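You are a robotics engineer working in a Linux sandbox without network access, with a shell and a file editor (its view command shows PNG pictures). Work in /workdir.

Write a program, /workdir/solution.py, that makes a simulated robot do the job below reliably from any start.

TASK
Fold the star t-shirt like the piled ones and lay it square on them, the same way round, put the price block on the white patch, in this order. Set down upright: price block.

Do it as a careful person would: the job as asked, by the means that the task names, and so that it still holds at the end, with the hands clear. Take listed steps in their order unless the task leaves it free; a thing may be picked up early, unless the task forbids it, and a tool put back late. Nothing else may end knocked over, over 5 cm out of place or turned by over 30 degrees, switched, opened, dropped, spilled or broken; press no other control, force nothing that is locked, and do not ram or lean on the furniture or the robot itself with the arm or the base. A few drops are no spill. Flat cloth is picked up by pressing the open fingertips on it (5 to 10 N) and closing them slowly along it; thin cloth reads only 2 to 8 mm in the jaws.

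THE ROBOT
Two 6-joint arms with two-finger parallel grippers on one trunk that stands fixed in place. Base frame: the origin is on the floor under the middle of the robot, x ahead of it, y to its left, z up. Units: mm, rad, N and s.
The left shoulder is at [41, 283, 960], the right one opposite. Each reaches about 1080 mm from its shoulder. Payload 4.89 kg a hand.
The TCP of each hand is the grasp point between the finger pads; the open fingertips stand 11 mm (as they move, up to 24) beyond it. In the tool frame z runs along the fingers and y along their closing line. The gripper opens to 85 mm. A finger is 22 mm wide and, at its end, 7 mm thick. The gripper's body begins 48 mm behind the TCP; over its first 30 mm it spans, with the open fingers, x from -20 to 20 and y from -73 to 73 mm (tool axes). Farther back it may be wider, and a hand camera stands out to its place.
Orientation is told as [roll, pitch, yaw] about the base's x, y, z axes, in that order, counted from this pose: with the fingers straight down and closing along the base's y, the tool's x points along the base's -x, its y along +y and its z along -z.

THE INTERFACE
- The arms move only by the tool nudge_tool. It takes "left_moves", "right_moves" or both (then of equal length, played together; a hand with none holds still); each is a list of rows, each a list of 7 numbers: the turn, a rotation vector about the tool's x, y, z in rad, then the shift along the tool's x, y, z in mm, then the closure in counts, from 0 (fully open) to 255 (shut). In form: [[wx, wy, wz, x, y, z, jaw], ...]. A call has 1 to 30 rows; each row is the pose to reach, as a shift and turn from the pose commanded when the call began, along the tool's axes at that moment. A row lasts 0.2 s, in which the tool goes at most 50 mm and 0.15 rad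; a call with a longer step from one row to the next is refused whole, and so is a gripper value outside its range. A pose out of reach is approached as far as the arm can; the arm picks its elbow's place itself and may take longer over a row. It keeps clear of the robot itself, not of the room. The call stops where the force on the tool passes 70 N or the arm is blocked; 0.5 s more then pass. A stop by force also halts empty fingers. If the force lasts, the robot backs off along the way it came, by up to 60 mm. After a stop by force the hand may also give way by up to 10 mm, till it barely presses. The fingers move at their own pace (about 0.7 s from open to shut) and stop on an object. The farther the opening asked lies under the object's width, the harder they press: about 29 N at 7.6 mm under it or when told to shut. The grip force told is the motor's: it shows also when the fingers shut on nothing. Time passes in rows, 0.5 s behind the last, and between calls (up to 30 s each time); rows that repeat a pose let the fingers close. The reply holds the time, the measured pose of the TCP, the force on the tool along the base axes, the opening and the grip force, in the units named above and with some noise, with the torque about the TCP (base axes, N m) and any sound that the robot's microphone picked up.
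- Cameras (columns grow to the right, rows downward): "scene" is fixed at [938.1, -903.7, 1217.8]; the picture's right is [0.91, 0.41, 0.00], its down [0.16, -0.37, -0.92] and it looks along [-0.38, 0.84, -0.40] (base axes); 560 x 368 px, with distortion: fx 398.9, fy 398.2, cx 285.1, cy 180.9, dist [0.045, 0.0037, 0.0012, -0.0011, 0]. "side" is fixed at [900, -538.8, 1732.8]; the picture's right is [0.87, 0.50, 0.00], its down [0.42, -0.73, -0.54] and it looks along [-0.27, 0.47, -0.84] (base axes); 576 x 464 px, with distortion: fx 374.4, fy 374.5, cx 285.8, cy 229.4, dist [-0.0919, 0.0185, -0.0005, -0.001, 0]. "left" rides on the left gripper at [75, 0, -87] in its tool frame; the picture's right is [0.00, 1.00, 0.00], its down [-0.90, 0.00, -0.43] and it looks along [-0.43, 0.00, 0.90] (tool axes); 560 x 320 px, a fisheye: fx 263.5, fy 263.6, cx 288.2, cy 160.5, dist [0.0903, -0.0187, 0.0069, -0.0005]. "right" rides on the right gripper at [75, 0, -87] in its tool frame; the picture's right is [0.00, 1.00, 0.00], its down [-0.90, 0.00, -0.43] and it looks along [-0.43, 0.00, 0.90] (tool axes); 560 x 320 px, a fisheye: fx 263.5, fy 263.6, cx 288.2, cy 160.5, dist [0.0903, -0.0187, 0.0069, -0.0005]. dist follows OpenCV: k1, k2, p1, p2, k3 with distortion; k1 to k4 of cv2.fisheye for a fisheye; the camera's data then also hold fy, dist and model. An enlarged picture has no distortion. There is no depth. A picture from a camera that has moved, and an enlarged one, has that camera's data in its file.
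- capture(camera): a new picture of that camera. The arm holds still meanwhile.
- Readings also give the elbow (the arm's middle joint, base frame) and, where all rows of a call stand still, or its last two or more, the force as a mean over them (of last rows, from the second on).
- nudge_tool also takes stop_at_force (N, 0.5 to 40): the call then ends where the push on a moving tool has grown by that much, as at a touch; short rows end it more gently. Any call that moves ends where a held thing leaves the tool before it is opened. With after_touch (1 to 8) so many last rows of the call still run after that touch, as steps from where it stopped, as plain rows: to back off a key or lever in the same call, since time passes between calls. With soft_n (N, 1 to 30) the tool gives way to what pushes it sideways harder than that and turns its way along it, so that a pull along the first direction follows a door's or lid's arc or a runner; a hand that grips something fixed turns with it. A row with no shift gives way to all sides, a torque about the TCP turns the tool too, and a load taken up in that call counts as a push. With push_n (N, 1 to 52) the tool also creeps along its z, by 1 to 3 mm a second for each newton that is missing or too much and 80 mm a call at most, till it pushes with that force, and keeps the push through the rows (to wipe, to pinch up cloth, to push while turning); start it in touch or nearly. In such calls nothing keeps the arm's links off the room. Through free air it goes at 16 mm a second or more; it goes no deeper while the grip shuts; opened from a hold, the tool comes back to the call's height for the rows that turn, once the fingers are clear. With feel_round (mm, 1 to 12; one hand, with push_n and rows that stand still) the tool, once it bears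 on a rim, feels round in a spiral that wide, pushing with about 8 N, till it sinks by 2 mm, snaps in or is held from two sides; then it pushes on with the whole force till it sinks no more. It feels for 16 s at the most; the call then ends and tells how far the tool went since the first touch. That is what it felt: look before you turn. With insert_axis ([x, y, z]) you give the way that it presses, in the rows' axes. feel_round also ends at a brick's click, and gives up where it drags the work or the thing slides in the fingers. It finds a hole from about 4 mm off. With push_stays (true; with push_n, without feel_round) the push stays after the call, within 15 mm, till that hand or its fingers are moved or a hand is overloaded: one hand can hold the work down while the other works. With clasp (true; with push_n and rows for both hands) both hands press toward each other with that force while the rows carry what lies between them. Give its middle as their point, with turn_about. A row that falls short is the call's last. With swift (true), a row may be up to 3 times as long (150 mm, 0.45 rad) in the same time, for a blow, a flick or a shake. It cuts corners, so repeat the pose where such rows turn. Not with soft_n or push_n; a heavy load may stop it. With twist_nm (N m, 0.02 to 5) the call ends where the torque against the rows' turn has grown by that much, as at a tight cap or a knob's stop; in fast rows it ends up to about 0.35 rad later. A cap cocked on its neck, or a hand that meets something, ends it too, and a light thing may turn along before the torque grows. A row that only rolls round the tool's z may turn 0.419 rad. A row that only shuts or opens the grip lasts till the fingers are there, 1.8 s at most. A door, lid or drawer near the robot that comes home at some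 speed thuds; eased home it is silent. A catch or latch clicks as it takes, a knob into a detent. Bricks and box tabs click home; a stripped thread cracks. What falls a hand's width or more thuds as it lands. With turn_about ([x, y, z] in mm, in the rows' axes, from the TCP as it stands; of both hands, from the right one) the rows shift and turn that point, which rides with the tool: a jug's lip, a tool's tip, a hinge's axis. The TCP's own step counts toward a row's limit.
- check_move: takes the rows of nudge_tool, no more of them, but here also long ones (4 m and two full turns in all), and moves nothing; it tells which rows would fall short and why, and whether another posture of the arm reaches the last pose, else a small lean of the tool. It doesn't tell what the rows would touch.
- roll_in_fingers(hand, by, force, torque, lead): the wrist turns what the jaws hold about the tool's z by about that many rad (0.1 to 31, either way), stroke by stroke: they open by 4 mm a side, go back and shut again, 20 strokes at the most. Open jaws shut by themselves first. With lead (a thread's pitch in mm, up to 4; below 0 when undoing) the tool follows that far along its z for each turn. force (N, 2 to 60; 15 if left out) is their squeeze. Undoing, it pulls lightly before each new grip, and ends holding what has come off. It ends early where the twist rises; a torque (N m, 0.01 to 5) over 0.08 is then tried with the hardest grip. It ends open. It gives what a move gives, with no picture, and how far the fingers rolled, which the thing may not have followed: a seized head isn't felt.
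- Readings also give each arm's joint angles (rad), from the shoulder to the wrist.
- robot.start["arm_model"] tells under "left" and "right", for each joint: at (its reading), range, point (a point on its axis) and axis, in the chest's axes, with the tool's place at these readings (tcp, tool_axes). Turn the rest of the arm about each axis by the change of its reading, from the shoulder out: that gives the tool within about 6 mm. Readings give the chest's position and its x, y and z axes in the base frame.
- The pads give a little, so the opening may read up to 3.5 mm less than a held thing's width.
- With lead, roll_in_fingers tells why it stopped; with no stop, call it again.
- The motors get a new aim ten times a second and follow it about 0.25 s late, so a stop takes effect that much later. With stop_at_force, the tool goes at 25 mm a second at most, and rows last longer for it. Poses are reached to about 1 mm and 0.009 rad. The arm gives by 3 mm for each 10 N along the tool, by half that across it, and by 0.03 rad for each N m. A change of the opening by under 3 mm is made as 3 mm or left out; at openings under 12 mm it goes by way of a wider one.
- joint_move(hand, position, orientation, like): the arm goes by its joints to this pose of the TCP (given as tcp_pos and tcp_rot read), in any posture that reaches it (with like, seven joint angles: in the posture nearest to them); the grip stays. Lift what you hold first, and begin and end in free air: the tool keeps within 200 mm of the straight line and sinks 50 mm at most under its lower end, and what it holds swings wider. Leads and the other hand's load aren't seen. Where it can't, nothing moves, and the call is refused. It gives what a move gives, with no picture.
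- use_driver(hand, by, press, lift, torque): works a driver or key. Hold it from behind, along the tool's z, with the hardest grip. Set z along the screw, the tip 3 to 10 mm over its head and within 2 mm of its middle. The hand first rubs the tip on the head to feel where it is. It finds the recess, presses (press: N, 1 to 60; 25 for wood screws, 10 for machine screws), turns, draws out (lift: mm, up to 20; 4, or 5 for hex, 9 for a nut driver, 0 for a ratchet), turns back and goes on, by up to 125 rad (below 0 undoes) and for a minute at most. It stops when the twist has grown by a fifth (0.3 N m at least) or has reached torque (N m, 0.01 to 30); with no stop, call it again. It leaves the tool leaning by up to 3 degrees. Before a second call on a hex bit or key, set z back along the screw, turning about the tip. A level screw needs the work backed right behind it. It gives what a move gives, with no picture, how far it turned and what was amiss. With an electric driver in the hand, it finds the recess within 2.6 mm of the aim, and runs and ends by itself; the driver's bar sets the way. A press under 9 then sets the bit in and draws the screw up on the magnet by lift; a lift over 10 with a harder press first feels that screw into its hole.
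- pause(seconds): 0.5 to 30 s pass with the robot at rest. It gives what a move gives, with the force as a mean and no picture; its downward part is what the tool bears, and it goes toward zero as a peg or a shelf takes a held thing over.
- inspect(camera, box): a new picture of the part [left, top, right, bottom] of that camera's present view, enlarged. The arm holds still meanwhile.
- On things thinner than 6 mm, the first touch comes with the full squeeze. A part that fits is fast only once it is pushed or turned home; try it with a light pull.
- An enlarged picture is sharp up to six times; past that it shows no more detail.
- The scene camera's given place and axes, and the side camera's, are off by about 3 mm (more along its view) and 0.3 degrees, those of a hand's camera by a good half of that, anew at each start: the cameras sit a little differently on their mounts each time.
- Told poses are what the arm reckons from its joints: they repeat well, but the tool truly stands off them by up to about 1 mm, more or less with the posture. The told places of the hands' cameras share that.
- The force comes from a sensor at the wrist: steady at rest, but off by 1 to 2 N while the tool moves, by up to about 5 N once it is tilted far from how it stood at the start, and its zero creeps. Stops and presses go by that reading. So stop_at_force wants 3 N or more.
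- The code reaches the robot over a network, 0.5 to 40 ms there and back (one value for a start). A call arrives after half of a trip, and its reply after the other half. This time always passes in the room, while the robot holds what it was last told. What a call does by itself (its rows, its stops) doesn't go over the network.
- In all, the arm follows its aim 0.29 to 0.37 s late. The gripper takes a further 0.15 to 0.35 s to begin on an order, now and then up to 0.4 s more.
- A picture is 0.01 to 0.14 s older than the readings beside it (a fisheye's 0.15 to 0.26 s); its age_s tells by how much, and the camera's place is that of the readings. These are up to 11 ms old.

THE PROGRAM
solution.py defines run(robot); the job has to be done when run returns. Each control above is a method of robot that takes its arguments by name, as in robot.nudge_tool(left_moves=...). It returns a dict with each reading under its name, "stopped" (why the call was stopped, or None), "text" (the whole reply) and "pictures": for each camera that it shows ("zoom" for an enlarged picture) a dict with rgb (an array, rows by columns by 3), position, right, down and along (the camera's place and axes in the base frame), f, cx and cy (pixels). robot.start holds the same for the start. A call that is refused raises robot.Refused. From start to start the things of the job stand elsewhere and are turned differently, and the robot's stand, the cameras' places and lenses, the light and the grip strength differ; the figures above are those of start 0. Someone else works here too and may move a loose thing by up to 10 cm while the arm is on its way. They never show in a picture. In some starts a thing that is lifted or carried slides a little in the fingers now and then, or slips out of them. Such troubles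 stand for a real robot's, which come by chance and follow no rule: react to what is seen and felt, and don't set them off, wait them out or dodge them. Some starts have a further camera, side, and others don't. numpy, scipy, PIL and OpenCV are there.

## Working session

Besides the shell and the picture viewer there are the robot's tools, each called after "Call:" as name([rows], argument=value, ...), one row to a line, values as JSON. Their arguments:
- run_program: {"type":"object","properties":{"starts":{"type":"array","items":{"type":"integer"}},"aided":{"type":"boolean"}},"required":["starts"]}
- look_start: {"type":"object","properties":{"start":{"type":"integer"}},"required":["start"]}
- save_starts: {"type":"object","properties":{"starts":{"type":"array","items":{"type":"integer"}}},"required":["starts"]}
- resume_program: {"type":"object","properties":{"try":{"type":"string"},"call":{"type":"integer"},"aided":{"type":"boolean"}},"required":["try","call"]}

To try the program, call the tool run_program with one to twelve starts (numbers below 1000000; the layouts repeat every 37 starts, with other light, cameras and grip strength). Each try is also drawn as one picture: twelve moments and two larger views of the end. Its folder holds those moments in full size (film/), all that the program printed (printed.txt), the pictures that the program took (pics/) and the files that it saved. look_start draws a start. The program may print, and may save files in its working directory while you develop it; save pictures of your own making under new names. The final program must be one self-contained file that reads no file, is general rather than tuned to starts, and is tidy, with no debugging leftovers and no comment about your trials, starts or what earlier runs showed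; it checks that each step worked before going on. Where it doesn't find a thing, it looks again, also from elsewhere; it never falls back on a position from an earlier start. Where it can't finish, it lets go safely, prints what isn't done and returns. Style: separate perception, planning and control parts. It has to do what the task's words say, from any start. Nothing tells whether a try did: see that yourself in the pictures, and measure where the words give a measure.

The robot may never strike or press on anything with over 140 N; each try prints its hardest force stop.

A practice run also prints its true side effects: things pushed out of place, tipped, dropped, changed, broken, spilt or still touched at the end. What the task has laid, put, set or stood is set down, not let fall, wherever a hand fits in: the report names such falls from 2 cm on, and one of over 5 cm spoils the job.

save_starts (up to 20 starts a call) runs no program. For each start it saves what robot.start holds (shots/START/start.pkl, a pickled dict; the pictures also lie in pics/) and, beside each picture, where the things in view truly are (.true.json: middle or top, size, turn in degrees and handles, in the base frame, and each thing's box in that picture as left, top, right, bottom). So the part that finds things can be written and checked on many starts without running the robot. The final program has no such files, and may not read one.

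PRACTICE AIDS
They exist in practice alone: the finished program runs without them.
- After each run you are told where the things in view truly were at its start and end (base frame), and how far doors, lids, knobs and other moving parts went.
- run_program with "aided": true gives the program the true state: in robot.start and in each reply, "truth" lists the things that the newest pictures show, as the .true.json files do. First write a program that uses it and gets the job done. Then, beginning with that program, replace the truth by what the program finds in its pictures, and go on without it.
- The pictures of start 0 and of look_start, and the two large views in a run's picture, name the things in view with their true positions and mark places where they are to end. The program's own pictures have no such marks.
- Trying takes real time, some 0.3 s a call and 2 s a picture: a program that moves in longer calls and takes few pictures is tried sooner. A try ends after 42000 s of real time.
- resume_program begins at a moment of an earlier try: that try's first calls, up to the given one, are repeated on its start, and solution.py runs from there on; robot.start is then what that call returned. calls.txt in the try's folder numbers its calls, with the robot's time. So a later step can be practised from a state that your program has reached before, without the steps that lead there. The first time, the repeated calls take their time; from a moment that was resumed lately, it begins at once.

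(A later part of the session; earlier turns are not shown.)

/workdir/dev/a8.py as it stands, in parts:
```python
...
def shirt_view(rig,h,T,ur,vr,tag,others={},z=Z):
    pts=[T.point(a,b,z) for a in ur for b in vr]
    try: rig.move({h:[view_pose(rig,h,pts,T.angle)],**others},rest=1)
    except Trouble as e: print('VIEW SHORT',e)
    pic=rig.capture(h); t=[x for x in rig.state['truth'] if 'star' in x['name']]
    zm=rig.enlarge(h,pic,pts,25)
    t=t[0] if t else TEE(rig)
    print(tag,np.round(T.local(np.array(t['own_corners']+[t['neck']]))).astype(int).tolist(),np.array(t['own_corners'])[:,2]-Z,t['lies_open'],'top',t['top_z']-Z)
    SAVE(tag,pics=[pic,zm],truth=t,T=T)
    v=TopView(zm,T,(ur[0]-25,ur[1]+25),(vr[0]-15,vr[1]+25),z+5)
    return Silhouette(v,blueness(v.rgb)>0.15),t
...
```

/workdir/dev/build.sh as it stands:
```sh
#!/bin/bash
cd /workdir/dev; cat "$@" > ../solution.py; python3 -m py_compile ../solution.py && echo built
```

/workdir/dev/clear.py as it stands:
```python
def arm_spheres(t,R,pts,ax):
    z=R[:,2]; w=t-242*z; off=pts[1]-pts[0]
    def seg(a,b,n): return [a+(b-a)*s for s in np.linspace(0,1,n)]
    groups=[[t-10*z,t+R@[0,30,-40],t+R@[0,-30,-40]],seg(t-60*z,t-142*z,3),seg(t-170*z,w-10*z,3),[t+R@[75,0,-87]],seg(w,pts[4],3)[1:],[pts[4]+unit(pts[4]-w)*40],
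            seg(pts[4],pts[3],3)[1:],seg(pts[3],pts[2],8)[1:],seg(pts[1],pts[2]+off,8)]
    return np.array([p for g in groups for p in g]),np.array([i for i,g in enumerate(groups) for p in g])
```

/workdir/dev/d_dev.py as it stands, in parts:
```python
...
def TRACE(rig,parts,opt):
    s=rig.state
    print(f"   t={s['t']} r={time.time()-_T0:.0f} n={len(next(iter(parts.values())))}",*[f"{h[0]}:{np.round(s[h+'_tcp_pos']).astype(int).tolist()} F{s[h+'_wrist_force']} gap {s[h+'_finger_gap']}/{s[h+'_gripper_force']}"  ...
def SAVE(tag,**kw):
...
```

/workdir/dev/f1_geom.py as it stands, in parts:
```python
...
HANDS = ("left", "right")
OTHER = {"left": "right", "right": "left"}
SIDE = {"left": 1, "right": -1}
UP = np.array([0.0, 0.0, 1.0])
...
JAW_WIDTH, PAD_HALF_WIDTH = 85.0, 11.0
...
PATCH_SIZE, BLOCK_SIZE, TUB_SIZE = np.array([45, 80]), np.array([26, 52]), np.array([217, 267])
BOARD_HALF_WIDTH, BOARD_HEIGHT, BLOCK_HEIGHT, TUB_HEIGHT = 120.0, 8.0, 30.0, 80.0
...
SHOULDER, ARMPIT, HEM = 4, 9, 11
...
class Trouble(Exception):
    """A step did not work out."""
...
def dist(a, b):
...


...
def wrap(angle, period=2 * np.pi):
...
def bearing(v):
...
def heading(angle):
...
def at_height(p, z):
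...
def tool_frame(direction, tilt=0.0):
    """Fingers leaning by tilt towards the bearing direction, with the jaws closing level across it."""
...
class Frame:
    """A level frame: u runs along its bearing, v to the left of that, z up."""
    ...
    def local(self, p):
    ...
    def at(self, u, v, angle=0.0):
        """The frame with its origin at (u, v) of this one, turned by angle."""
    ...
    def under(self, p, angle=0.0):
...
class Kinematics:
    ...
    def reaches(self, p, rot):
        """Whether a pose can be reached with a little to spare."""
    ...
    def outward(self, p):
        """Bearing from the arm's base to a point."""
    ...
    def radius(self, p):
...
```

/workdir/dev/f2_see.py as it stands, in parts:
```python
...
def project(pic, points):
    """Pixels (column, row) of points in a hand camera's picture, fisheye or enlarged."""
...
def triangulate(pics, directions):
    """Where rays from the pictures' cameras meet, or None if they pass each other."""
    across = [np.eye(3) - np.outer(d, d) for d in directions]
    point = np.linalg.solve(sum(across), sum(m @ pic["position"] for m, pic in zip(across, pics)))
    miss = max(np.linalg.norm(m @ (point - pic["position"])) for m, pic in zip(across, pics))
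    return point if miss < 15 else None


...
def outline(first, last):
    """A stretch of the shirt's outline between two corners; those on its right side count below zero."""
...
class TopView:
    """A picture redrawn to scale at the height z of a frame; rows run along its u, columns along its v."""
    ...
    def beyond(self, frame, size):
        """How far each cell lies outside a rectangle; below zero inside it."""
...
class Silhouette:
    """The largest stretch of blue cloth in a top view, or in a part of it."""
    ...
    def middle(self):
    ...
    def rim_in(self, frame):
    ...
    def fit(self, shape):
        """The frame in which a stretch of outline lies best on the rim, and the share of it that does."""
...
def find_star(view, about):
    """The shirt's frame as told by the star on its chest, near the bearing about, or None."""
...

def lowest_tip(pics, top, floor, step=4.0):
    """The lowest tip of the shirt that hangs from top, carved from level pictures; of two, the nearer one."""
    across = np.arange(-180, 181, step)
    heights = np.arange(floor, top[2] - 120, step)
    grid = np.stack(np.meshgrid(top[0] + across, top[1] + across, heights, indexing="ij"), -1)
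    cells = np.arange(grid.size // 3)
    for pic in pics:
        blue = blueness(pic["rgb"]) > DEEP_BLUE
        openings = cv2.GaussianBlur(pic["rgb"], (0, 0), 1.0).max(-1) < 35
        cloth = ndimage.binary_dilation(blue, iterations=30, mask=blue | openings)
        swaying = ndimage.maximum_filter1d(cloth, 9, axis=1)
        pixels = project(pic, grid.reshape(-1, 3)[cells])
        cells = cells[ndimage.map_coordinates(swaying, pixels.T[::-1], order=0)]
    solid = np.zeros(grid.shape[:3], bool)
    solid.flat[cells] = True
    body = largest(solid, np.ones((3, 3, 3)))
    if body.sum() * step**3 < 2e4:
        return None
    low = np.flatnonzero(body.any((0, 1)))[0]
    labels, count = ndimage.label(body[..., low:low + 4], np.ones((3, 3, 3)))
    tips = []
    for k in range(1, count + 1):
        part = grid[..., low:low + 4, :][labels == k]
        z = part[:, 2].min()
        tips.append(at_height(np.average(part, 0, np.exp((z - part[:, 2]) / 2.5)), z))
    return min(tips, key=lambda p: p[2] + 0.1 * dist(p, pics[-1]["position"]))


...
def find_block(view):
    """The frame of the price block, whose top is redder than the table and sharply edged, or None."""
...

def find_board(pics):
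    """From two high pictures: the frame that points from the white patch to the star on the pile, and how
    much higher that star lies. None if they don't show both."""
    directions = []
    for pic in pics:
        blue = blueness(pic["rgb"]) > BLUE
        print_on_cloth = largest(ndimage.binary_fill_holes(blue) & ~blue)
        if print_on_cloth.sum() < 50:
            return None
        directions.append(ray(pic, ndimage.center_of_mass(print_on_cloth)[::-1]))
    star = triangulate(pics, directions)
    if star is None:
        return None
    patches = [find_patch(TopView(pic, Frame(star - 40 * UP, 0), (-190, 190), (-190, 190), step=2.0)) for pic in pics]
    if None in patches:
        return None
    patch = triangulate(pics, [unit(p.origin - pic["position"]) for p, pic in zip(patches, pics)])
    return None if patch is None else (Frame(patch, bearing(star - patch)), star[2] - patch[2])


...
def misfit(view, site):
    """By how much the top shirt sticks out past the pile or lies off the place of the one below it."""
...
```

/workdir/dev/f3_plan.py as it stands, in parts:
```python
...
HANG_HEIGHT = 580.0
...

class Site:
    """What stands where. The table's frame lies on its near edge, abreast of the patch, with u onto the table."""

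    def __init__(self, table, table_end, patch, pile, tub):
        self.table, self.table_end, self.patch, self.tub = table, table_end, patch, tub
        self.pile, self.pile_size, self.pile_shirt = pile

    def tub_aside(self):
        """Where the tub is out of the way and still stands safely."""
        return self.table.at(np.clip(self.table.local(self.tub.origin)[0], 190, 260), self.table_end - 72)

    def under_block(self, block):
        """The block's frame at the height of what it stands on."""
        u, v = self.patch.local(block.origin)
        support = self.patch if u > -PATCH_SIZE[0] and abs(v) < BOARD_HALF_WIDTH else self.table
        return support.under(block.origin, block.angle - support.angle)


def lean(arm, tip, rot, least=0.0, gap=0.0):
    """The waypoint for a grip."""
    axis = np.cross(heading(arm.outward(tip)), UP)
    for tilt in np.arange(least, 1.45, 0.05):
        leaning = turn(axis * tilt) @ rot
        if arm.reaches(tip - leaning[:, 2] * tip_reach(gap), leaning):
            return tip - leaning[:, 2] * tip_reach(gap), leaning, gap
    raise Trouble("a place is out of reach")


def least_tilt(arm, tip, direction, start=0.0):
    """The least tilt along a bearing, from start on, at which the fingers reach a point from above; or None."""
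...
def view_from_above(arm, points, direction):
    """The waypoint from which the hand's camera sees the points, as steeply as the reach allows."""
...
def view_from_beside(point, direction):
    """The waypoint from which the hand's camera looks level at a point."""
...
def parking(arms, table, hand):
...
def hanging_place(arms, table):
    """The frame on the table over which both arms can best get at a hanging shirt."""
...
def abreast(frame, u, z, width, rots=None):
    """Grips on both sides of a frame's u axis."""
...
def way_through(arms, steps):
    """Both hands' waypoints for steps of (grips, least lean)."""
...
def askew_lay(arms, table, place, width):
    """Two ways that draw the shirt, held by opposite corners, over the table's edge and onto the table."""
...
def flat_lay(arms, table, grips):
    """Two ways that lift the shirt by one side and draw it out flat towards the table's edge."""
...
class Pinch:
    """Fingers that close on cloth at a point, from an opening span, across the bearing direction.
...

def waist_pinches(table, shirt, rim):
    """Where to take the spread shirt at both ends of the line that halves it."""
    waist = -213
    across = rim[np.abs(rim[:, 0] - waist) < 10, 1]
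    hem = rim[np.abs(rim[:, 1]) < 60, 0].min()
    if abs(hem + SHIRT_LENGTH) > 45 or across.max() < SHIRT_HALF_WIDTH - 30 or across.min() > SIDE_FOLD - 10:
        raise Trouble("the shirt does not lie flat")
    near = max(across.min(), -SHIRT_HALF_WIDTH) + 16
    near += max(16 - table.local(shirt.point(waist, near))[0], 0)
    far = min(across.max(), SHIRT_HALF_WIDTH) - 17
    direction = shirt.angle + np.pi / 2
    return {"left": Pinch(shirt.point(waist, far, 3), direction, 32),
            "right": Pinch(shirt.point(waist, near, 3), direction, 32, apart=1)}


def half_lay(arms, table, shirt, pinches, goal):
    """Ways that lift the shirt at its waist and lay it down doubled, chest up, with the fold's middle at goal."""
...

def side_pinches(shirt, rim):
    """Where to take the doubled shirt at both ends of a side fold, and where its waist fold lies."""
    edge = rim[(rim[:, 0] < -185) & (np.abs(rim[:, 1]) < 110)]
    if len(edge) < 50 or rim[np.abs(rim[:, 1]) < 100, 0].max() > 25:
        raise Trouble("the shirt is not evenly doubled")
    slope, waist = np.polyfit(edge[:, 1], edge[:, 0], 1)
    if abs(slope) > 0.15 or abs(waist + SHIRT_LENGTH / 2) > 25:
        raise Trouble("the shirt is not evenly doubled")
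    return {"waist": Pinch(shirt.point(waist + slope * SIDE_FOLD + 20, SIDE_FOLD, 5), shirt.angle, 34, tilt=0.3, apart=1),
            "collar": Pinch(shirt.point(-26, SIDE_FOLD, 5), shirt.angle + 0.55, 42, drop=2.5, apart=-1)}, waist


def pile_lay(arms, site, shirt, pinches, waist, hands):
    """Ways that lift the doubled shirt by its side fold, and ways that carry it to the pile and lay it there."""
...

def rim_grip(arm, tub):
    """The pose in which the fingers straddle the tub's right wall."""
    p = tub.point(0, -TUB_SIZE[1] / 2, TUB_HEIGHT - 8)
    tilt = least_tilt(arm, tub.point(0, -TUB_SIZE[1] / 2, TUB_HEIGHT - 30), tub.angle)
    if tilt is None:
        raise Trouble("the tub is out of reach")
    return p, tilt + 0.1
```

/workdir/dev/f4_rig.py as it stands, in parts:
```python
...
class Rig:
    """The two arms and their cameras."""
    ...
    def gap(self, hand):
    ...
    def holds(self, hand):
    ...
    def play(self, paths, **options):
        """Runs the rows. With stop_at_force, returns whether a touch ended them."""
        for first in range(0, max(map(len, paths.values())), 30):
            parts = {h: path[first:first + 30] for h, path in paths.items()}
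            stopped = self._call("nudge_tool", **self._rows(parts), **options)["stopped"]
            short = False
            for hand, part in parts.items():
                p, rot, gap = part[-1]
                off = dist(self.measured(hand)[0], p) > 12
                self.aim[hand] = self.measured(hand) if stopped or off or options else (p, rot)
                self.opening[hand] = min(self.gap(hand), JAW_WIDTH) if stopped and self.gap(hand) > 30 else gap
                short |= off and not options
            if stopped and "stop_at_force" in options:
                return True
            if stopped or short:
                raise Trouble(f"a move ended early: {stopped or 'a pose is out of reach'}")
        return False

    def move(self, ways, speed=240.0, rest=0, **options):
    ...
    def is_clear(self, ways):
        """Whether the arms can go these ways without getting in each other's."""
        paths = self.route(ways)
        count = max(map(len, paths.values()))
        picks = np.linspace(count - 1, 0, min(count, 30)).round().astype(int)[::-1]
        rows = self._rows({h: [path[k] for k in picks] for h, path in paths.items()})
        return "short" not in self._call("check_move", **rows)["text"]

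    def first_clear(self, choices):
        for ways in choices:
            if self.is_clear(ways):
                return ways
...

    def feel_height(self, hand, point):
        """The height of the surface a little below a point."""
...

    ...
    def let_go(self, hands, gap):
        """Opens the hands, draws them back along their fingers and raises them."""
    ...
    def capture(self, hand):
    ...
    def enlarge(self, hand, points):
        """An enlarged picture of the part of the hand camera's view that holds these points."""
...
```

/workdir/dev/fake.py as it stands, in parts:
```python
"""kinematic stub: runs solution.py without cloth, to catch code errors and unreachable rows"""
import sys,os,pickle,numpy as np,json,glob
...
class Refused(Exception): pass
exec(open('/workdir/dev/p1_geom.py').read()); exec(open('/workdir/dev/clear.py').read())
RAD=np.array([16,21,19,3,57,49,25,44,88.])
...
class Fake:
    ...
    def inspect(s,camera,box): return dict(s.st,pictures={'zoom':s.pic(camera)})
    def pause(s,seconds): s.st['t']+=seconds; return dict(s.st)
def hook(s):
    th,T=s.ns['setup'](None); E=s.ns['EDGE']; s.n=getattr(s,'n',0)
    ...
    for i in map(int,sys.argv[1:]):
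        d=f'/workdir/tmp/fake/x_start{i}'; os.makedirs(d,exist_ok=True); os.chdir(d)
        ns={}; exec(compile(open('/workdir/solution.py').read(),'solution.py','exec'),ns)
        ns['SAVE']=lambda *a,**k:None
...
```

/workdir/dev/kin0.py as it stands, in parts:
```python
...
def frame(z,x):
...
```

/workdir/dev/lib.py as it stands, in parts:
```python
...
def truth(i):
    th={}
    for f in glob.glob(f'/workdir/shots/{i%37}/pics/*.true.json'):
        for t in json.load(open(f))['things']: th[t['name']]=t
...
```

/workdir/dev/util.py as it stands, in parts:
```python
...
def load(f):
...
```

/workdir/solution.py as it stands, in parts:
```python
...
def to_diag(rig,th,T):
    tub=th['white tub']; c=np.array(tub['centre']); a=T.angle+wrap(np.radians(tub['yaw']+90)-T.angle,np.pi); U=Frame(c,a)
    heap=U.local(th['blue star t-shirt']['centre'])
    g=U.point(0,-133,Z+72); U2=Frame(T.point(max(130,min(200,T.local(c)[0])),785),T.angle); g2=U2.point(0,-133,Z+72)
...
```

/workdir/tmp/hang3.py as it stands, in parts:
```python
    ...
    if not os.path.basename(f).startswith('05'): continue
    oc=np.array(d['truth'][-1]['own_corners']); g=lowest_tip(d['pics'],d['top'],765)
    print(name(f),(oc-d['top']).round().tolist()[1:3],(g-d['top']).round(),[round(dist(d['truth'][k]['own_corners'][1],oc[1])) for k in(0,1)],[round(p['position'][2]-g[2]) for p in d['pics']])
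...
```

```bash
cd /workdir/dev; python3 - <<'E'
s=open('f3_plan.py').read()
s=s[:s.index('def rim_grip')]+'''def wall_grips(arm, tubs):
    """The poses in which the fingers straddle the right wall of the tub, for its places."""
    walls = [tub.point(0, -TUB_SIZE[1] / 2, TUB_HEIGHT - 8) for tub in tubs]
    tilts = [least_tilt(arm, wall - 22 * UP, tub.angle) for wall, tub in zip(walls, tubs)]
    if None in tilts:
        raise Trouble("the tub is out of reach")
    return [(wall, tool_frame(tub.angle, max(tilts) + 0.1)) for wall, tub in zip(walls, tubs)]


def pick_up_pinch(arms, site, shirt, near):
    """The hand and the pinch that take a lying shirt well inside its silhouette, as near to a point as can be."""
    view = shirt.view
    free = (shirt.depth > 15) & (view.u > 25) & (np.abs(view.beyond(site.tub, TUB_SIZE)) > 50)
    for hand in HANDS:
        points = view.points[free & (arms[hand].radius(view.points) < 1030)]
        if len(points):
            point = points[np.linalg.norm(points - near, axis=1).argmin()]
            return hand, Pinch(point + 12 * UP, arms[hand].outward(point), 40)
    raise Trouble("the shirt lies where no hand can take it")


def block_grip(arm, block, near):
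    """The pose in which the fingers take the block across its width, with the hand's bearing near that one."""
    direction = near + wrap(block.angle + np.pi / 2 - near, np.pi)
    p, rot = block.point(0, 0, BLOCK_HEIGHT - 3), tool_frame(direction)
    if not arm.reaches(p, rot):
        raise Trouble("the price block is out of reach")
    return p, rot
'''
a=s.index('class Site'); b=s.index('def lean')
s=s[:a]+'''class Site:
    """What stands where, as last seen."""

    def __init__(self):
        self.table = None  # on the near edge, abreast of the patch, with u onto the table
        self.table_end = None  # v of the table's left end
        self.patch = self.tub = self.tub_home = None
        self.pile = self.pile_size = self.pile_shirt = None  # at the height of the pile's top

    def tub_aside(self):
        """Where the tub is out of the way and still stands safely."""
        return self.table.at(np.clip(self.table.local(self.tub_home.origin)[0], 190, 260), self.table_end - 72)

    def on_support(self, block):
        """The block's frame at the height of what it stands on."""
        u, v = self.patch.local(block.origin)
        support = self.patch if u > -PATCH_SIZE[0] and abs(v) < BOARD_HALF_WIDTH else self.table
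        return support.under(block.origin, block.angle - support.angle)

    def on_patch(self, block):
        corners = [block.point(a * BLOCK_SIZE[0] / 2, b * BLOCK_SIZE[1] / 2) for a in (-1, 1) for b in (-1, 1)]
        return (np.abs(self.patch.local(corners)) < PATCH_SIZE / 2 + 1).all()


'''+s[b:]
open('f3_plan.py','w').write(s)
E
cat > f5_job.py <<'E'


# --------------------------------------------------------------------------
# The job
# --------------------------------------------------------------------------

LOOKOUTS = [{"left": (510, 400, 1310), "right": (510, -200, 1310)},
            {"left": (600, 150, 1310), "right": (600, -350, 1310)},
            {"left": (520, 600, 1310), "right": (560, 100, 1310)}]
PASSES, LAYS, MISFIT_LIMIT = 10, 3, 24.0


class Job:
    def __init__(self, robot):
        self.rig = Rig(robot)
        self.arms, self.site = self.rig.arms, Site()
        self.better_hold = None  # a place to take the lying shirt by, once one is known

    # Looking

    def look(self, hand, frame, u_range, v_range, z=0.0, step=1.5, swing=0.0):
        """A top view from a hand's camera. The other hand makes way unless it holds something."""
        corners = np.array([frame.point(u, v, z) for u in u_range for v in v_range])
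        ways = {hand: [view_from_above(self.arms[hand], corners, self.site.table.angle + swing)]}
        if not self.rig.holds(OTHER[hand]):
            ways[OTHER[hand]] = [parking(self.arms, self.site.table, OTHER[hand])]
        self.rig.move(ways, rest=2)
        margin = np.array([-20, 20])
        return TopView(self.rig.enlarge(hand, corners), frame, u_range + margin, v_range + margin, z, step)

    def seek(self, what, find, hand, *where):
        """What a finder makes of a top view, looking from other sides till it finds something."""
        reason = ""
        for swing in (0.0, 0.45, -0.45):
            try:
                found = find(self.look(hand, *where, swing=swing))
            except Trouble as trouble:
                found, reason = None, f": {trouble}"
            if found is not None:
                return found
        raise Trouble(f"{what} is not to be seen{reason}")

    def sight_board(self):
        for lookout in LOOKOUTS:
            self.rig.move({h: [(np.array(lookout[h], float), tool_frame(0, 0.2), JAW_WIDTH)] for h in HANDS}, rest=2)
            found = find_board([self.rig.capture(h) for h in HANDS])
            if found:
                return found
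        raise Trouble("the pile and the white patch are not to be seen")

    def locate_pile(self):
        site = self.site
        site.pile, site.pile_size, site.pile_shirt = self.seek(
            "the pile", find_pile, "right", site.pile, (-140, 140), (-130, 130))

    def locate_tub(self):
        site = self.site
        site.tub = self.seek("the tub", find_tub, "left", site.table, (10, 410), (350, site.table_end + 50), TUB_HEIGHT, 2.0)

    def locate_shirt(self, v_range, about):
        """The frame of the shirt that lies chest up on the table, and its rim in that frame."""
        def find(view):
            shirt = find_star(view, about)
            return shirt and (shirt, Silhouette(view).rim_in(shirt))

        return self.seek("the star", find, "left", self.site.table, (0, 400), v_range, 6)

    def survey(self):
        site = self.site
        board, star_height = self.sight_board()
        site.table = Frame(at_height(board.origin, self.rig.feel_height("right", board.point(60, 210, 12))), board.angle)
        site.patch = Frame(site.table.point(0, 0, BOARD_HEIGHT), board.angle)
        site.pile = Frame(site.patch.point(170, 0, star_height + 5), board.angle)
        edge = self.seek("the table's edge", find_edge, "left", site.table, (-140, 0), (170, 520), 0, 2.0)
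        site.table = edge.at(0, edge.local(board.origin)[1])
        leftwards = site.table.at(0, 0, -np.pi / 2)
        end = self.seek("the table's end", find_edge, "left", leftwards, (-1000, -650), (40, 440), 0, 2.0)
        site.table_end = site.table.local(end.origin)[1]
        self.locate_pile()
        self.locate_tub()
        site.tub_home = site.tub

    # The tub

    def slide_tub(self, goal):
        rig, site = self.rig, self.site
        for _ in range(4):
            if dist(site.tub.origin, goal.origin) < 20 and abs(wrap(site.tub.angle - goal.angle)) < 0.15:
                return
            (p, rot), (q, end_rot) = wall_grips(self.arms["left"], [site.tub, goal])
            try:
                rig.move({"left": [(p + 110 * UP, rot, 34), (p + 40 * UP,)]})
                if not rig.move({"left": [(p,)]}, stop_at_force=8):
                    rig.carry({"left": [(p - UP, rot, 0)]}, rest=3)
                    rig.carry({"left": [(p + 2 * UP,), (q + 2 * UP, end_rot), (q,)]})
            except Trouble as trouble:
                print(f"The tub: {trouble}.")
            rig.let_go(["left"], 30)
            self.locate_tub()
        raise Trouble("the tub does not go where it should")

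    def make_room(self):
        self.slide_tub(self.site.tub_aside())

    def return_tub(self):
        self.locate_tub()
        self.slide_tub(self.site.tub_home)

    # The shirt

    def take_from_tub(self):
        """Takes the shirt with the left hand if it is heaped in the tub; returns whether it was."""
        rig, site = self.rig, self.site
        view = self.look("left", site.tub, (-130, 130), (-150, 150), 40)
        heap = Silhouette(view, view.beyond(site.tub, TUB_SIZE) < 0)
        if heap.area < 12000:
            return False
        p = heap.middle()
        rot = tool_frame(site.table.angle, least_tilt(self.arms["left"], p, site.table.angle) or 0.0)
        for height in (58, 42, 30):
            rig.move({"left": [(p + 165 * UP, rot, 52), (p + height * UP,), (p + (height - 1) * UP, None, 0)]}, rest=4)
            if rig.holds("left"):
                return True
        raise Trouble("the fingers get no hold of the heap")

    def pick_up(self):
        """Takes the shirt from the tub, the table or the pile; returns the hand that holds it."""
        site, near = self.site, self.better_hold
        self.better_hold = None
        if near is None and self.take_from_tub():
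            return "left"
        view = self.look("left", site.table, (10, 450), (-280, site.table_end), 10, 2.5)
        shirt = Silhouette(view, view.beyond(site.pile, site.pile_size) > 40)
        if shirt.area > 5000:
            hand, pinch = pick_up_pinch(self.arms, site, shirt, site.table.point(150, 600) if near is None else near)
        else:
            shoulder = site.pile.point(60, 55, 20)
            hand, pinch = "right", Pinch(shoulder, self.arms["right"].outward(shoulder), 40)
        if not self.rig.pinch({hand: pinch}):
            raise Trouble("the fingers get no hold of the shirt")
        return hand

    def hold_up(self, hand, other_waypoint):
        """Lifts the shirt to where it hangs free, while the other hand makes way."""
        arm, tip, place = self.arms[hand], self.rig.tip(hand), hanging_place(self.arms, self.site.table)
        way = [lean(arm, place.point(0, 0, HANG_HEIGHT), tool_frame(arm.outward(place.origin)), 1.2)]
        if tip[2] < place.origin[2] + 330:
            way.insert(0, lean(arm, at_height(tip, place.origin[2] + 340), tool_frame(arm.outward(tip)), 0.5))
        self.rig.move({hand: way, OTHER[hand]: [other_waypoint]})

    def take_lowest(self, hand):
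        """The hand takes the lowest tip of the shirt that hangs from the other. Returns how far down that was."""
        rig, top = self.rig, self.rig.tip(OTHER[hand])
        direction = self.arms[hand].outward(top)
        rot = tool_frame(direction, 1.3)
        for guess in (360, 280, 440):
            if not rig.holds(OTHER[hand]):
                raise Trouble("the shirt slipped out of a hand")
            tip, pics = top - guess * UP, []
            for swing, rest in (-0.55, 9), (0.45, 2), (0.0, 2):
                rig.move({hand: [view_from_beside(at_height(top, tip[2]), direction + SIDE[hand] * swing)]}, rest=rest)
                pics.append(rig.capture(hand))
                if len(pics) > 1 and (tip := lowest_tip(pics, top, self.site.table.origin[2] + 70)) is None:
                    break
            else:
                p, ahead = tip + 15 * UP, rot[:, 2]
                rig.move({hand: [(p - 110 * ahead - 45 * UP, rot, 80), (p + 2 * ahead - 28 * UP,), (p + 2 * ahead,),
                                 (p - 3 * ahead, None, 0)]}, rest=4)
                if rig.holds(hand):
                    return dist(top, tip)
                rig.move({hand: [(p - 6 * ahead, None, 70), (p - 120 * ahead,)]})
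        raise Trouble("the fingers get no hold of the lowest tip")

    def take_corners(self, first):
        """Passes the shirt to the other hand and back by its lowest tips. Returns how far apart those are."""
        rig, table, second = self.rig, self.site.table, OTHER[first]
        self.hold_up(first, parking(self.arms, table, second))
        length = self.take_lowest(second)
        place = hanging_place(self.arms, table)
        rig.carry(way_through(self.arms, [(abreast(place, 0, 420, 0.8 * length), 0.9)]), 240)
        p = rig.aim[first][0]
        rig.move({first: [(p + UP, None, JAW_WIDTH)]}, rest=2)
        self.hold_up(second, (p - 220 * heading(self.arms[first].outward(place.origin)) + 40 * SIDE[first] * table.v,))
        return self.take_lowest(first)

    def lay_askew(self, length):
        """Lays the shirt down by two corners. The left hand keeps its hem corner; returns the shirt's frame."""
        rig, table = self.rig, self.site.table
        spread, lay = askew_lay(self.arms, table, hanging_place(self.arms, table), min(450, length + 20))
        rig.carry(spread, 240, rest=1)
        rig.carry(lay)
        right_end = rig.tip("right")
        rig.let_go(["right"], 45)
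        silhouette = self.seek("the shirt", Silhouette, "right", table, (-10, 330), (140, 580), 5)
        shirt, share = silhouette.fit(outline(-ARMPIT, SHOULDER))
        _, mirrored = silhouette.fit(outline(-SHOULDER, ARMPIT))
        if mirrored > max(share, 0.8):
            self.better_hold = right_end
            raise Trouble("the hem corner was in the right hand")
        if share < 0.85:
            raise Trouble("the hands did not hold opposite corners")
        return shirt

    def lay_flat(self, shirt):
        """Takes the shoulder above the held hem corner and spreads the shirt by that side."""
        rig, table = self.rig, self.site.table
        shoulder = Pinch(shirt.point(-66, -145, 2), wrap(shirt.angle + np.pi), 30, apart=1)
        if not rig.pinch({"right": shoulder}):
            raise Trouble("the fingers get no hold of the shoulder")
        lift, lay = flat_lay(self.arms, table, {"left": (rig.tip("left"), tool_frame(table.angle)),
                                                "right": (rig.tip("right"), tool_frame(shoulder.direction, shoulder.tilt))})
        rig.carry(lift, 240, rest=3)
        rig.carry(lay)
        rig.let_go(HANDS, 45)

    def double_up(self, goal):
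        """Folds the hem half of the spread shirt under its chest half."""
        rig, table = self.rig, self.site.table
        for _ in range(2):
            self.better_hold = table.point(450, 700)  # the far hem corner, by which a shirt on its chest turns over
            shirt, rim = self.locate_shirt((130, 610), table.angle - np.pi / 2)
            self.better_hold = table.point(-100, 700)
            pinches = waist_pinches(table, shirt, rim)
            self.better_hold = None
            if rig.pinch(pinches):
                ways = rig.first_clear(half_lay(self.arms, table, shirt, pinches, goal))
                rig.carry({h: way[:3] for h, way in ways.items()}, rest=4)
                rig.carry({h: way[3:] for h, way in ways.items()}, 170)
                rig.let_go(HANDS, 22)
                return
            rig.let_go(HANDS, 32)
        raise Trouble("the fingers get no hold of the waist")

    def lay_on_pile(self, goal, hands):
        """Lays the doubled shirt on the pile, turning both of its sides under on the way."""
        rig, site, near = self.rig, self.site, hands["waist"]
        self.locate_pile()
        for _ in range(2):
            shirt, rim = self.locate_shirt((150, 520), goal.angle)
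            pinches, waist = side_pinches(shirt, rim)
            aside = pinches["waist"].point - 60 * shirt.u + 165 * UP
            rig.move({near: [lean(self.arms[near], aside, tool_frame(shirt.angle, 0.3), gap=34)]})
            if rig.pinch({hands[end]: pinch for end, pinch in pinches.items()}):
                rise, carry = pile_lay(self.arms, site, shirt, pinches, waist, hands)
                rig.carry(rig.first_clear(rise))
                ways = rig.first_clear(carry)
                rig.carry({h: way[:6] for h, way in ways.items()}, rest=6)
                rig.carry({h: way[6:8] for h, way in ways.items()}, 150, rest=1)
                rig.carry({h: way[8:] for h, way in ways.items()}, 150)
                rig.let_go(HANDS, 26)
                return
            rig.let_go(HANDS, 40)
        raise Trouble("the fingers get no hold of the side fold")

    def keep_one_hold(self):
        """Opens the hands but for one that holds the shirt and may keep it. Returns that hand, or None."""
        keeper = next((h for h in HANDS if self.rig.holds(h) and self.better_hold is None), None)
        others = [h for h in HANDS if h != keeper and self.rig.opening[h] < 60]
        if others:
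            self.rig.let_go(others, 60)
        return keeper

    def fold_shirt(self):
        site, lays = self.site, 0
        goal, hands = site.table.at(178, 440, -np.pi / 2), {"waist": "left", "collar": "right"}
        for _ in range(PASSES):
            try:
                length = self.take_corners(self.keep_one_hold() or self.pick_up())
                self.lay_flat(self.lay_askew(length))
                self.double_up(goal)
                self.lay_on_pile(goal, hands)
                lays += 1
                off = self.seek("the pile", lambda view: misfit(view, site), "right", site.pile, (-140, 140), (-120, 120), 25)
                if off <= MISFIT_LIMIT:
                    return
                if lays == LAYS:
                    print(f"Not done well: the shirt lies on the pile, but {off:.0f} mm off.")
                    return
                raise Trouble(f"it lies {off:.0f} mm off the pile")
            except Trouble as trouble:
                print(f"The shirt is taken up anew: {trouble}.")
        raise Trouble("it did not come out right")

    # The price block

    def move_block(self, block):
        """Carries the block to the patch, low and lengthwise, so that it would not tip if it slipped."""
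        rig, patch, arm = self.rig, self.site.patch, self.arms["right"]
        p, rot = block_grip(arm, block, patch.angle + np.pi / 2)
        q, end_rot = block_grip(arm, patch, patch.angle + np.pi / 2)
        rig.move({"right": [(p + 90 * UP, rot, 56)]}, rest=2)
        around = [block.point(u, v, BLOCK_HEIGHT) for u in (-60, 60) for v in (-60, 60)]
        again = find_block(TopView(rig.enlarge("right", around), block, (-60, 60), (-60, 60), BLOCK_HEIGHT))
        if again is None or dist(again.origin, block.origin) > 10:
            raise Trouble("it is no longer where it was seen")
        rig.move({"right": [(p + 32 * UP,)]})
        if rig.move({"right": [(p,)]}, stop_at_force=5):
            raise Trouble("the fingers met something")
        rig.carry({"right": [(p, rot, 0)]}, rest=4)
        if abs(rig.gap("right") - BLOCK_SIZE[0]) > 6:
            raise Trouble("the fingers do not hold it across its width")
        over = q + 24 * UP
        rig.carry({"right": [(at_height(p, over[2]),), (over + patch.local(p)[1] * patch.v, end_rot), (over,)]}, 120, rest=1)
        rig.move({"right": [(q - 3 * UP,)]}, 25, stop_at_force=4)

    def set_down_block(self):
        """Opens the right hand, first lowering what it may hold till that stands."""
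        rig = self.rig
        p = rig.aim["right"][0]
        if rig.holds("right") and abs(rig.state["right_wrist_force"][2]) < 3 and p[2] > self.site.patch.origin[2] + 40:
            rig.move({"right": [(at_height(p, self.site.table.origin[2] + BLOCK_HEIGHT - 5),)]}, 25, stop_at_force=4)
        rig.let_go(["right"], 56)

    def place_block(self):
        site = self.site
        site.patch = self.seek("the white patch", find_patch, "right", site.patch, (-80, 80), (-90, 90), 0, 1.0)
        for _ in range(6):
            block = site.on_support(
                self.seek("the price block", find_block, "right", site.table, (0, 300), (-320, 110), BLOCK_HEIGHT + 4))
            if site.on_patch(block):
                return
            try:
                self.move_block(block)
            except Trouble as trouble:
                print(f"The price block: {trouble}.")
            self.set_down_block()
        raise Trouble("it does not come to stand on the patch")

    # Ending

    def withdraw(self):
        """Lays down the shirt if a hand still has it, and takes both hands out of the way."""
        self.better_hold = None
        hand, table = self.keep_one_hold(), self.site.table
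        if hand:
            self.hold_up(hand, parking(self.arms, table, OTHER[hand]))
            place = hanging_place(self.arms, table).point(0, 0, 50)
            self.rig.move({hand: [lean(self.arms[hand], place, tool_frame(self.arms[hand].outward(place)))]}, 150)
            self.rig.let_go([hand], 60)
        self.rig.move({h: [parking(self.arms, table, h)] for h in HANDS})


def succeeds(step, what):
    try:
        step()
    except Trouble as trouble:
        print(f"Not done: {what}, as {trouble}.")
        return False
    return True


def run(robot):
    job = Job(robot)
    if not succeeds(job.survey, "the whole job"):
        return
    folded = succeeds(job.make_room, "folding the shirt") and succeeds(job.fold_shirt, "folding the shirt")
    if not folded:
        print("Not done: placing the price block, which comes after the shirt.")
        succeeds(job.withdraw, "laying the shirt down")
    succeeds(job.return_tub, "putting the tub back")
    if folded:
        succeeds(job.place_block, "placing the price block")
    succeeds(job.withdraw, "taking the hands away")
E
cat > z_dev.py <<'E'


# ---- development hooks ----
import time, pickle, os, traceback, builtins
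_log=open('log.txt','w',buffering=1); _T0=time.time(); _N=[0]; _J=[None]
def LOG(*a): _log.write(' '.join(str(np.round(x,1).tolist() if isinstance(x,np.ndarray) else round(float(x),2) if isinstance(x,float) else x) for x in a)+'\n')
def print(*a): LOG('!!',*a); builtins.print(*[str(x)[:150] for x in a])
def START(): return int(os.getcwd().split('start')[-1].split('_')[0])
def SAVE(tag,**kw):
    os.makedirs('d',exist_ok=True); _N[0]+=1
    def pack(x):
        if isinstance(x,dict): return {k:(cv2.imencode('.png',v)[1].tobytes() if k=='rgb' else pack(v)) for k,v in x.items()}
        if isinstance(x,(list,tuple)): return [pack(v) for v in x]
        if isinstance(x,Frame): return {'origin':x.origin,'angle':x.angle}
        return x
    pickle.dump(pack(kw),open(f'd/{_N[0]:03d}_{tag}.pkl','wb'))
def STAR(rig): return next((t for t in rig.state.get('truth') or [] if 'star' in t['name']),None)
def _wrap(owner,name,after=None,before=None):
    f=owner[name] if isinstance(owner,dict) else getattr(owner,name)
    def g(*a,**k):
        if before: before(*a,**k)
        r=f(*a,**k)
        if after:
            try: after(r,*a,**k)
            except Exception: LOG('hook',name,traceback.format_exc()[-200:])
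        return r
    owner.__setitem__(name,g) if isinstance(owner,dict) else setattr(owner,name,g)
def _trace(s,rig,control,**k):
    if control=='nudge_tool':
        hs=[h for h in HANDS if h+'_moves' in k]
        LOG(f"   t={s['t']} r={time.time()-_T0:.0f} n={len(k[hs[0]+'_moves'])}",*[f"{h[0]}:{np.round(s[h+'_tcp_pos']).astype(int).tolist()} F{s[h+'_wrist_force']} gap {s[h+'_finger_gap']}" for h in hs],(s['stopped'] or '')[:90],s['text'][max(0,s['text'].find('short')-100):][:250] if 'short' in s.get('text','') else '')
    if control=='check_move' and 'short' in s['text']: LOG('   check',s['text'][:160])
    if control=='inspect': rig.ZOOM=s['pictures']['zoom']
    if control=='capture': rig.WHOLE=s['pictures'][k['camera']]; rig.TRUTH=s.get('truth')
_wrap(Rig,'_call',_trace)
_STAGE=['']
def _stage(n):
    def b(job,*a,**k): _STAGE[0]=n; _J[0]=job; LOG('==',n)
    _wrap(Job,n,before=b)
for _n in 'survey make_room return_tub pick_up take_corners lay_askew lay_flat double_up lay_on_pile place_block withdraw'.split(): _stage(_n)
def _looked(view,job,hand,frame,ur,vr,z=0.0,step=1.5,swing=0.0):
    rig=job.rig; T=job.site.table; SAVE(_STAGE[0],pic=rig.ZOOM,frame=frame,ur=ur,vr=vr,z=z,step=step,truth=rig.TRUTH,T=T)
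    t=STAR(rig)
    if t and _STAGE[0] in('lay_askew','double_up','lay_on_pile'): LOG('   truth',np.round(T.local(np.array(t['own_corners']+[t['neck']]))).astype(int).tolist(),t['lies_open'],'top',t['top_z']-740)
_wrap(Job,'look',_looked)
def _fr(F): return None if F is None else (np.round(F.origin).astype(int).tolist(),round(float(np.degrees(F.angle)),1))
def _sought(r,job,what,*a): LOG('seek',what,_fr(r) if isinstance(r,Frame) else [_fr(x) if isinstance(x,Frame) else np.round(x).tolist() if np.size(x)<3 else '' for x in r] if isinstance(r,tuple) else r if isinstance(r,float) else '')
_wrap(Job,'seek',_sought)
_wrap(Rig,'feel_height',lambda r,*a:LOG('height',r))
_G=globals()
_wrap(_G,'find_board',lambda r,pics:(SAVE('board',pics=pics),LOG('board',r and (_fr(r[0]),round(r[1])))))
def _tip(r,pics,top,floor):
    if len(pics)==3 or r is None:
        rig=_J[0].rig; t=STAR(rig); SAVE('hang',pics=pics,top=top,truth=t,tip=r)
        if r is None: return LOG('TIP none')
        if t: oc=np.array(t['own_corners']); i=int(np.linalg.norm(oc-r,axis=1).argmin()); LOG('TIP',i,r-oc[i],round(dist(top,r)),(top[2]-oc[:,2]))
        else: LOG('TIP ?',round(dist(top,r)))
_wrap(_G,'lowest_tip',_tip)
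_wrap(Silhouette,'fit',lambda r,*a:LOG('fit',float(r[1]),_fr(r[0])))
_wrap(_G,'waist_pinches',lambda r,T,S,rim:LOG('flat hem',rim[np.abs(rim[:,1])<60,0].min(),[S.local(p.point) for p in r.values()]))
_wrap(_G,'side_pinches',lambda r,S,rim:LOG('half waist',r[1],'top',rim[np.abs(rim[:,1])<100,0].max(),'end',rim[np.abs(rim[:,1]+112)<11,0].max(),'b',rim[:,1].min(),rim[:,1].max()))
_wrap(Rig,'pinch',lambda r,rig,ps:LOG('pinch',r,{h:round(float(p.tilt),2) for h,p in ps.items()}))
_wrap(Rig,'first_clear',lambda r,rig,c:LOG('tilts',{h:round(float(np.arccos(-w[-1][1][2,2])),2) for h,w in r.items()}))
def _misfit(r,view,site):
    rig=_J[0].rig; P=site.pile; S=find_star(view,P.angle); rim=Silhouette(view).rim_in(P); t=STAR(rig)
    LOG('PILED',float(r),'star',S and site.pile_shirt.local(S.point(-161,0))+[161,0],S and float(np.degrees(S.angle-P.angle)),'rim',rim.min(0),rim.max(0))
    if t:
        LOG('PILED truth',np.round(P.local(np.array(t['corners']))).astype(int).tolist(),t.get('size'),'top',t['top_z']-P.origin[2],'neck',P.local(t['neck']),[(P.local(x['centre']),x['yaw']) for x in rig.state['truth'] if 'folded' in x['name']][:0])
    SAVE('piled',pic=rig.ZOOM,frame=P,ur=(-140,140),vr=(-140,140),z=25,step=1.5,truth=t,T=site.table)
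    SNAP('end',[P.point(a,b,c) for a in(-130,130) for b in(-110,110) for c in(-48,50)])
_wrap(_G,'misfit',_misfit)
def SNAP(tag,pts,cam='scene'):
    robot=_J[0].rig.robot; v=robot.capture(camera=cam)['pictures'][cam]; px=project(v,pts); size=np.array(v['rgb'].shape[1::-1])
    low=np.clip(px.min(0)-10,0,size-30); high=np.clip(px.max(0)+10,low+30,size)
    SAVE(tag,pic=robot.inspect(camera=cam,box=[int(x) for x in(*low,*high)])['pictures']['zoom'])
_run=run
def run(robot):
    try:
        if 'EXPERIMENT' in _G: EXPERIMENT()
        _run(robot)
    except Exception: print(traceback.format_exc()[-140:]); LOG(traceback.format_exc())
E
./build.sh f1_geom.py f2_see.py f3_plan.py f4_rig.py f5_job.py z_dev.py; wc -l f*.py
```

```text
built
  155 f1_geom.py
  282 f2_see.py
  270 f3_plan.py
  154 f4_rig.py
  363 f5_job.py
   78 fake.py
   17 fake_sil.py
 1319 total
```

```bash
cd /workdir/dev; cat > fake2.py <<'E'
"""kinematic stub for the final structure"""
import sys,os,json,glob,numpy as np
_a=sys.argv; sys.argv=sys.argv[:1]
src=open('/workdir/dev/fake.py').read(); exec(src[:src.index('def hook(s)')].replace("exec(open('/workdir/dev/p1_geom.py').read())","exec(open('/workdir/dev/f1_geom.py').read())"))
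def truth(i):
    th={}
    for f in glob.glob(f'/workdir/shots/{i%37}/pics/*.true.json'):
        for t in json.load(open(f))['things']: th[t['name']]=t
    return th
class Robot(Fake):
    def nudge_tool(s,left_moves=None,right_moves=None,**o):
        k={'push_n':1} if 'push_n' in o else {}
        r=Fake.nudge_tool(s,left_moves,right_moves,**k); s.st['right_wrist_force']=r['right_wrist_force']=[0,0,5 if k else 0]
        if s.ns['_STAGE'][0]=='place_block' and r['right_finger_gap']<5: s.st['right_finger_gap']=r['right_finger_gap']=26
        r['text']=''; return r
for i in map(int,_a[1:]):
    d=f'/workdir/tmp/fake/x_start{i}'; os.makedirs(d,exist_ok=True); os.chdir(d)
    ns={}; exec(compile(open('/workdir/solution.py').read(),'solution.py','exec'),ns)
    ns['SAVE']=lambda *a,**k:None; ns['print']=ns['LOG']
    F=ns['Frame']; th=truth(i); pa=th['white patch']; B=F(pa['top'],np.radians(pa['yaw']+90)); A=np.pi/4 if abs(B.angle)>0.5 else 0
    T=F([*pa['top'][:2],740],A).at(-60,0); J=ns['_J']
    tub=th.get('white tub') or dict(centre=th['blue star t-shirt']['centre'],yaw=np.degrees(A)-90+(i*17%50-25)); home=F([*tub['centre'][:2],740],A+wrap(np.radians(tub['yaw']+90)-A,np.pi))
    cnt={}
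    def n(k): cnt[k]=cnt.get(k,0)+1; return cnt[k]
    ns['find_board']=lambda pics:(F(B.origin-[0,0,4],B.angle),35)
    ns['Rig'].feel_height0=ns['Rig'].feel_height; ns['Rig'].feel_height=lambda r,h,p:(r.feel_height0(h,p),740.)[1]
    ns['find_edge']=lambda v:T.at(0,300) if n('e')==1 else T.at(200,865,-np.pi/2)
    P=F(B.point(169,-5,40),B.angle); ns['find_pile']=lambda v:(P,np.array([220,184]),P.at(117,0))
    ns['find_tub']=lambda v:[home,J[0].site.tub_aside() if J[0].site.tub_home else 0][n('t') in(2,3)]
    ns['find_patch']=lambda v:B
    b=th['price block']; blk=F([*b['centre'][:2],740],A+wrap(np.radians(b['yaw']+90)-A,np.pi))
    ns['find_block']=lambda v:blk if n('b')<3 else B
    ns['misfit']=lambda v,s:5.0 if n('m')>int(os.environ.get('REDO',0)) else 40.
    ns['lowest_tip']=lambda pics,top,fl:top-[0,0,270 if (n('h')-1)//2%2==0 else 440]+[10,10,0]
    def star(v,about): return v.frame.under(T.point(150,165),about-v.frame.angle) if ns['_STAGE'][0]=='double_up' else G[0].at(224,0)
    G=[None]; _h=ns['half_lay']
    def hl(arms,table,shirt,pinches,goal): G[0]=goal; return _h(arms,table,shirt,pinches,goal)
    ns['half_lay']=hl; ns['find_star']=star
    class Sil:
        def __init__(s,v,within=True): s.view=v; s.area=25000 if n('s')==1 else 0
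        def middle(s): return J[0].site.tub.origin
        def fit(s,shape):
            l,r=J[0].rig.tip('left'),ENDS[0]; phi=bearing(l-r)-np.pi/2-T.angle
            return T.under((l+r)/2,phi).at(-180,-135,np.radians(-139)),(1.0 if n('f')%2 else 0.5)
        def rim_in(s,f):
            lo=-435 if ns['_STAGE'][0]=='double_up' else -224; t=np.linspace(0,1,120)
            return np.vstack([np.c_[lo*t,t*0+158],np.c_[lo*t,t*0-140],np.c_[t*0+lo,-140+298*t],np.c_[t*0-5,-140+298*t]])
    ns['Silhouette']=Sil; ENDS=[None]; _l=ns['Rig'].let_go
    def lg(r,hs,gap): ENDS[0]=r.tip('right'); return _l(r,hs,gap)
    ns['Rig'].let_go=lg
    import time; t0=time.time(); r=Robot(i,ns); ns['PASSES']=1+int(os.environ.get('REDO',0)); ns['run'](r)
    log=open('log.txt').read().split('\n')
    print(i,'t',r.st['t'],'cpu',round(time.time()-t0),'bad',len(r.bad),r.bad[:3],[l[6:] for l in log if l.startswith('tilts')],[l for l in log if 'Not done' in l or 'anew' in l or l.startswith('The')],'\n'.join(log[-6:]) if any('Traceback' in l for l in log) else '',flush=True)
E
python3 fake2.py 0 2 9
```

```text
0 t 179.3 cpu 4 bad 1 [(135.9, 'near', -2)] ["{'left': 0.0, 'right': 0.0}", "{'left': 0.3, 'right': 0.2}", "{'left': 0.5, 'right': 0.3}"] [] 
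2 t 180.3 cpu 4 bad 1 [(136.3, 'near', 7)] ["{'left': 0.0, 'right': 0.0}", "{'left': 0.3, 'right': 0.25}", "{'left': 0.45, 'right': 0.3}"] [] 
9 t 179.1 cpu 3 bad 0 [] ["{'left': 0.0, 'right': 0.0}", "{'left': 0.3, 'right': 0.0}", "{'left': 0.51, 'right': 0.3}"] [] 
```

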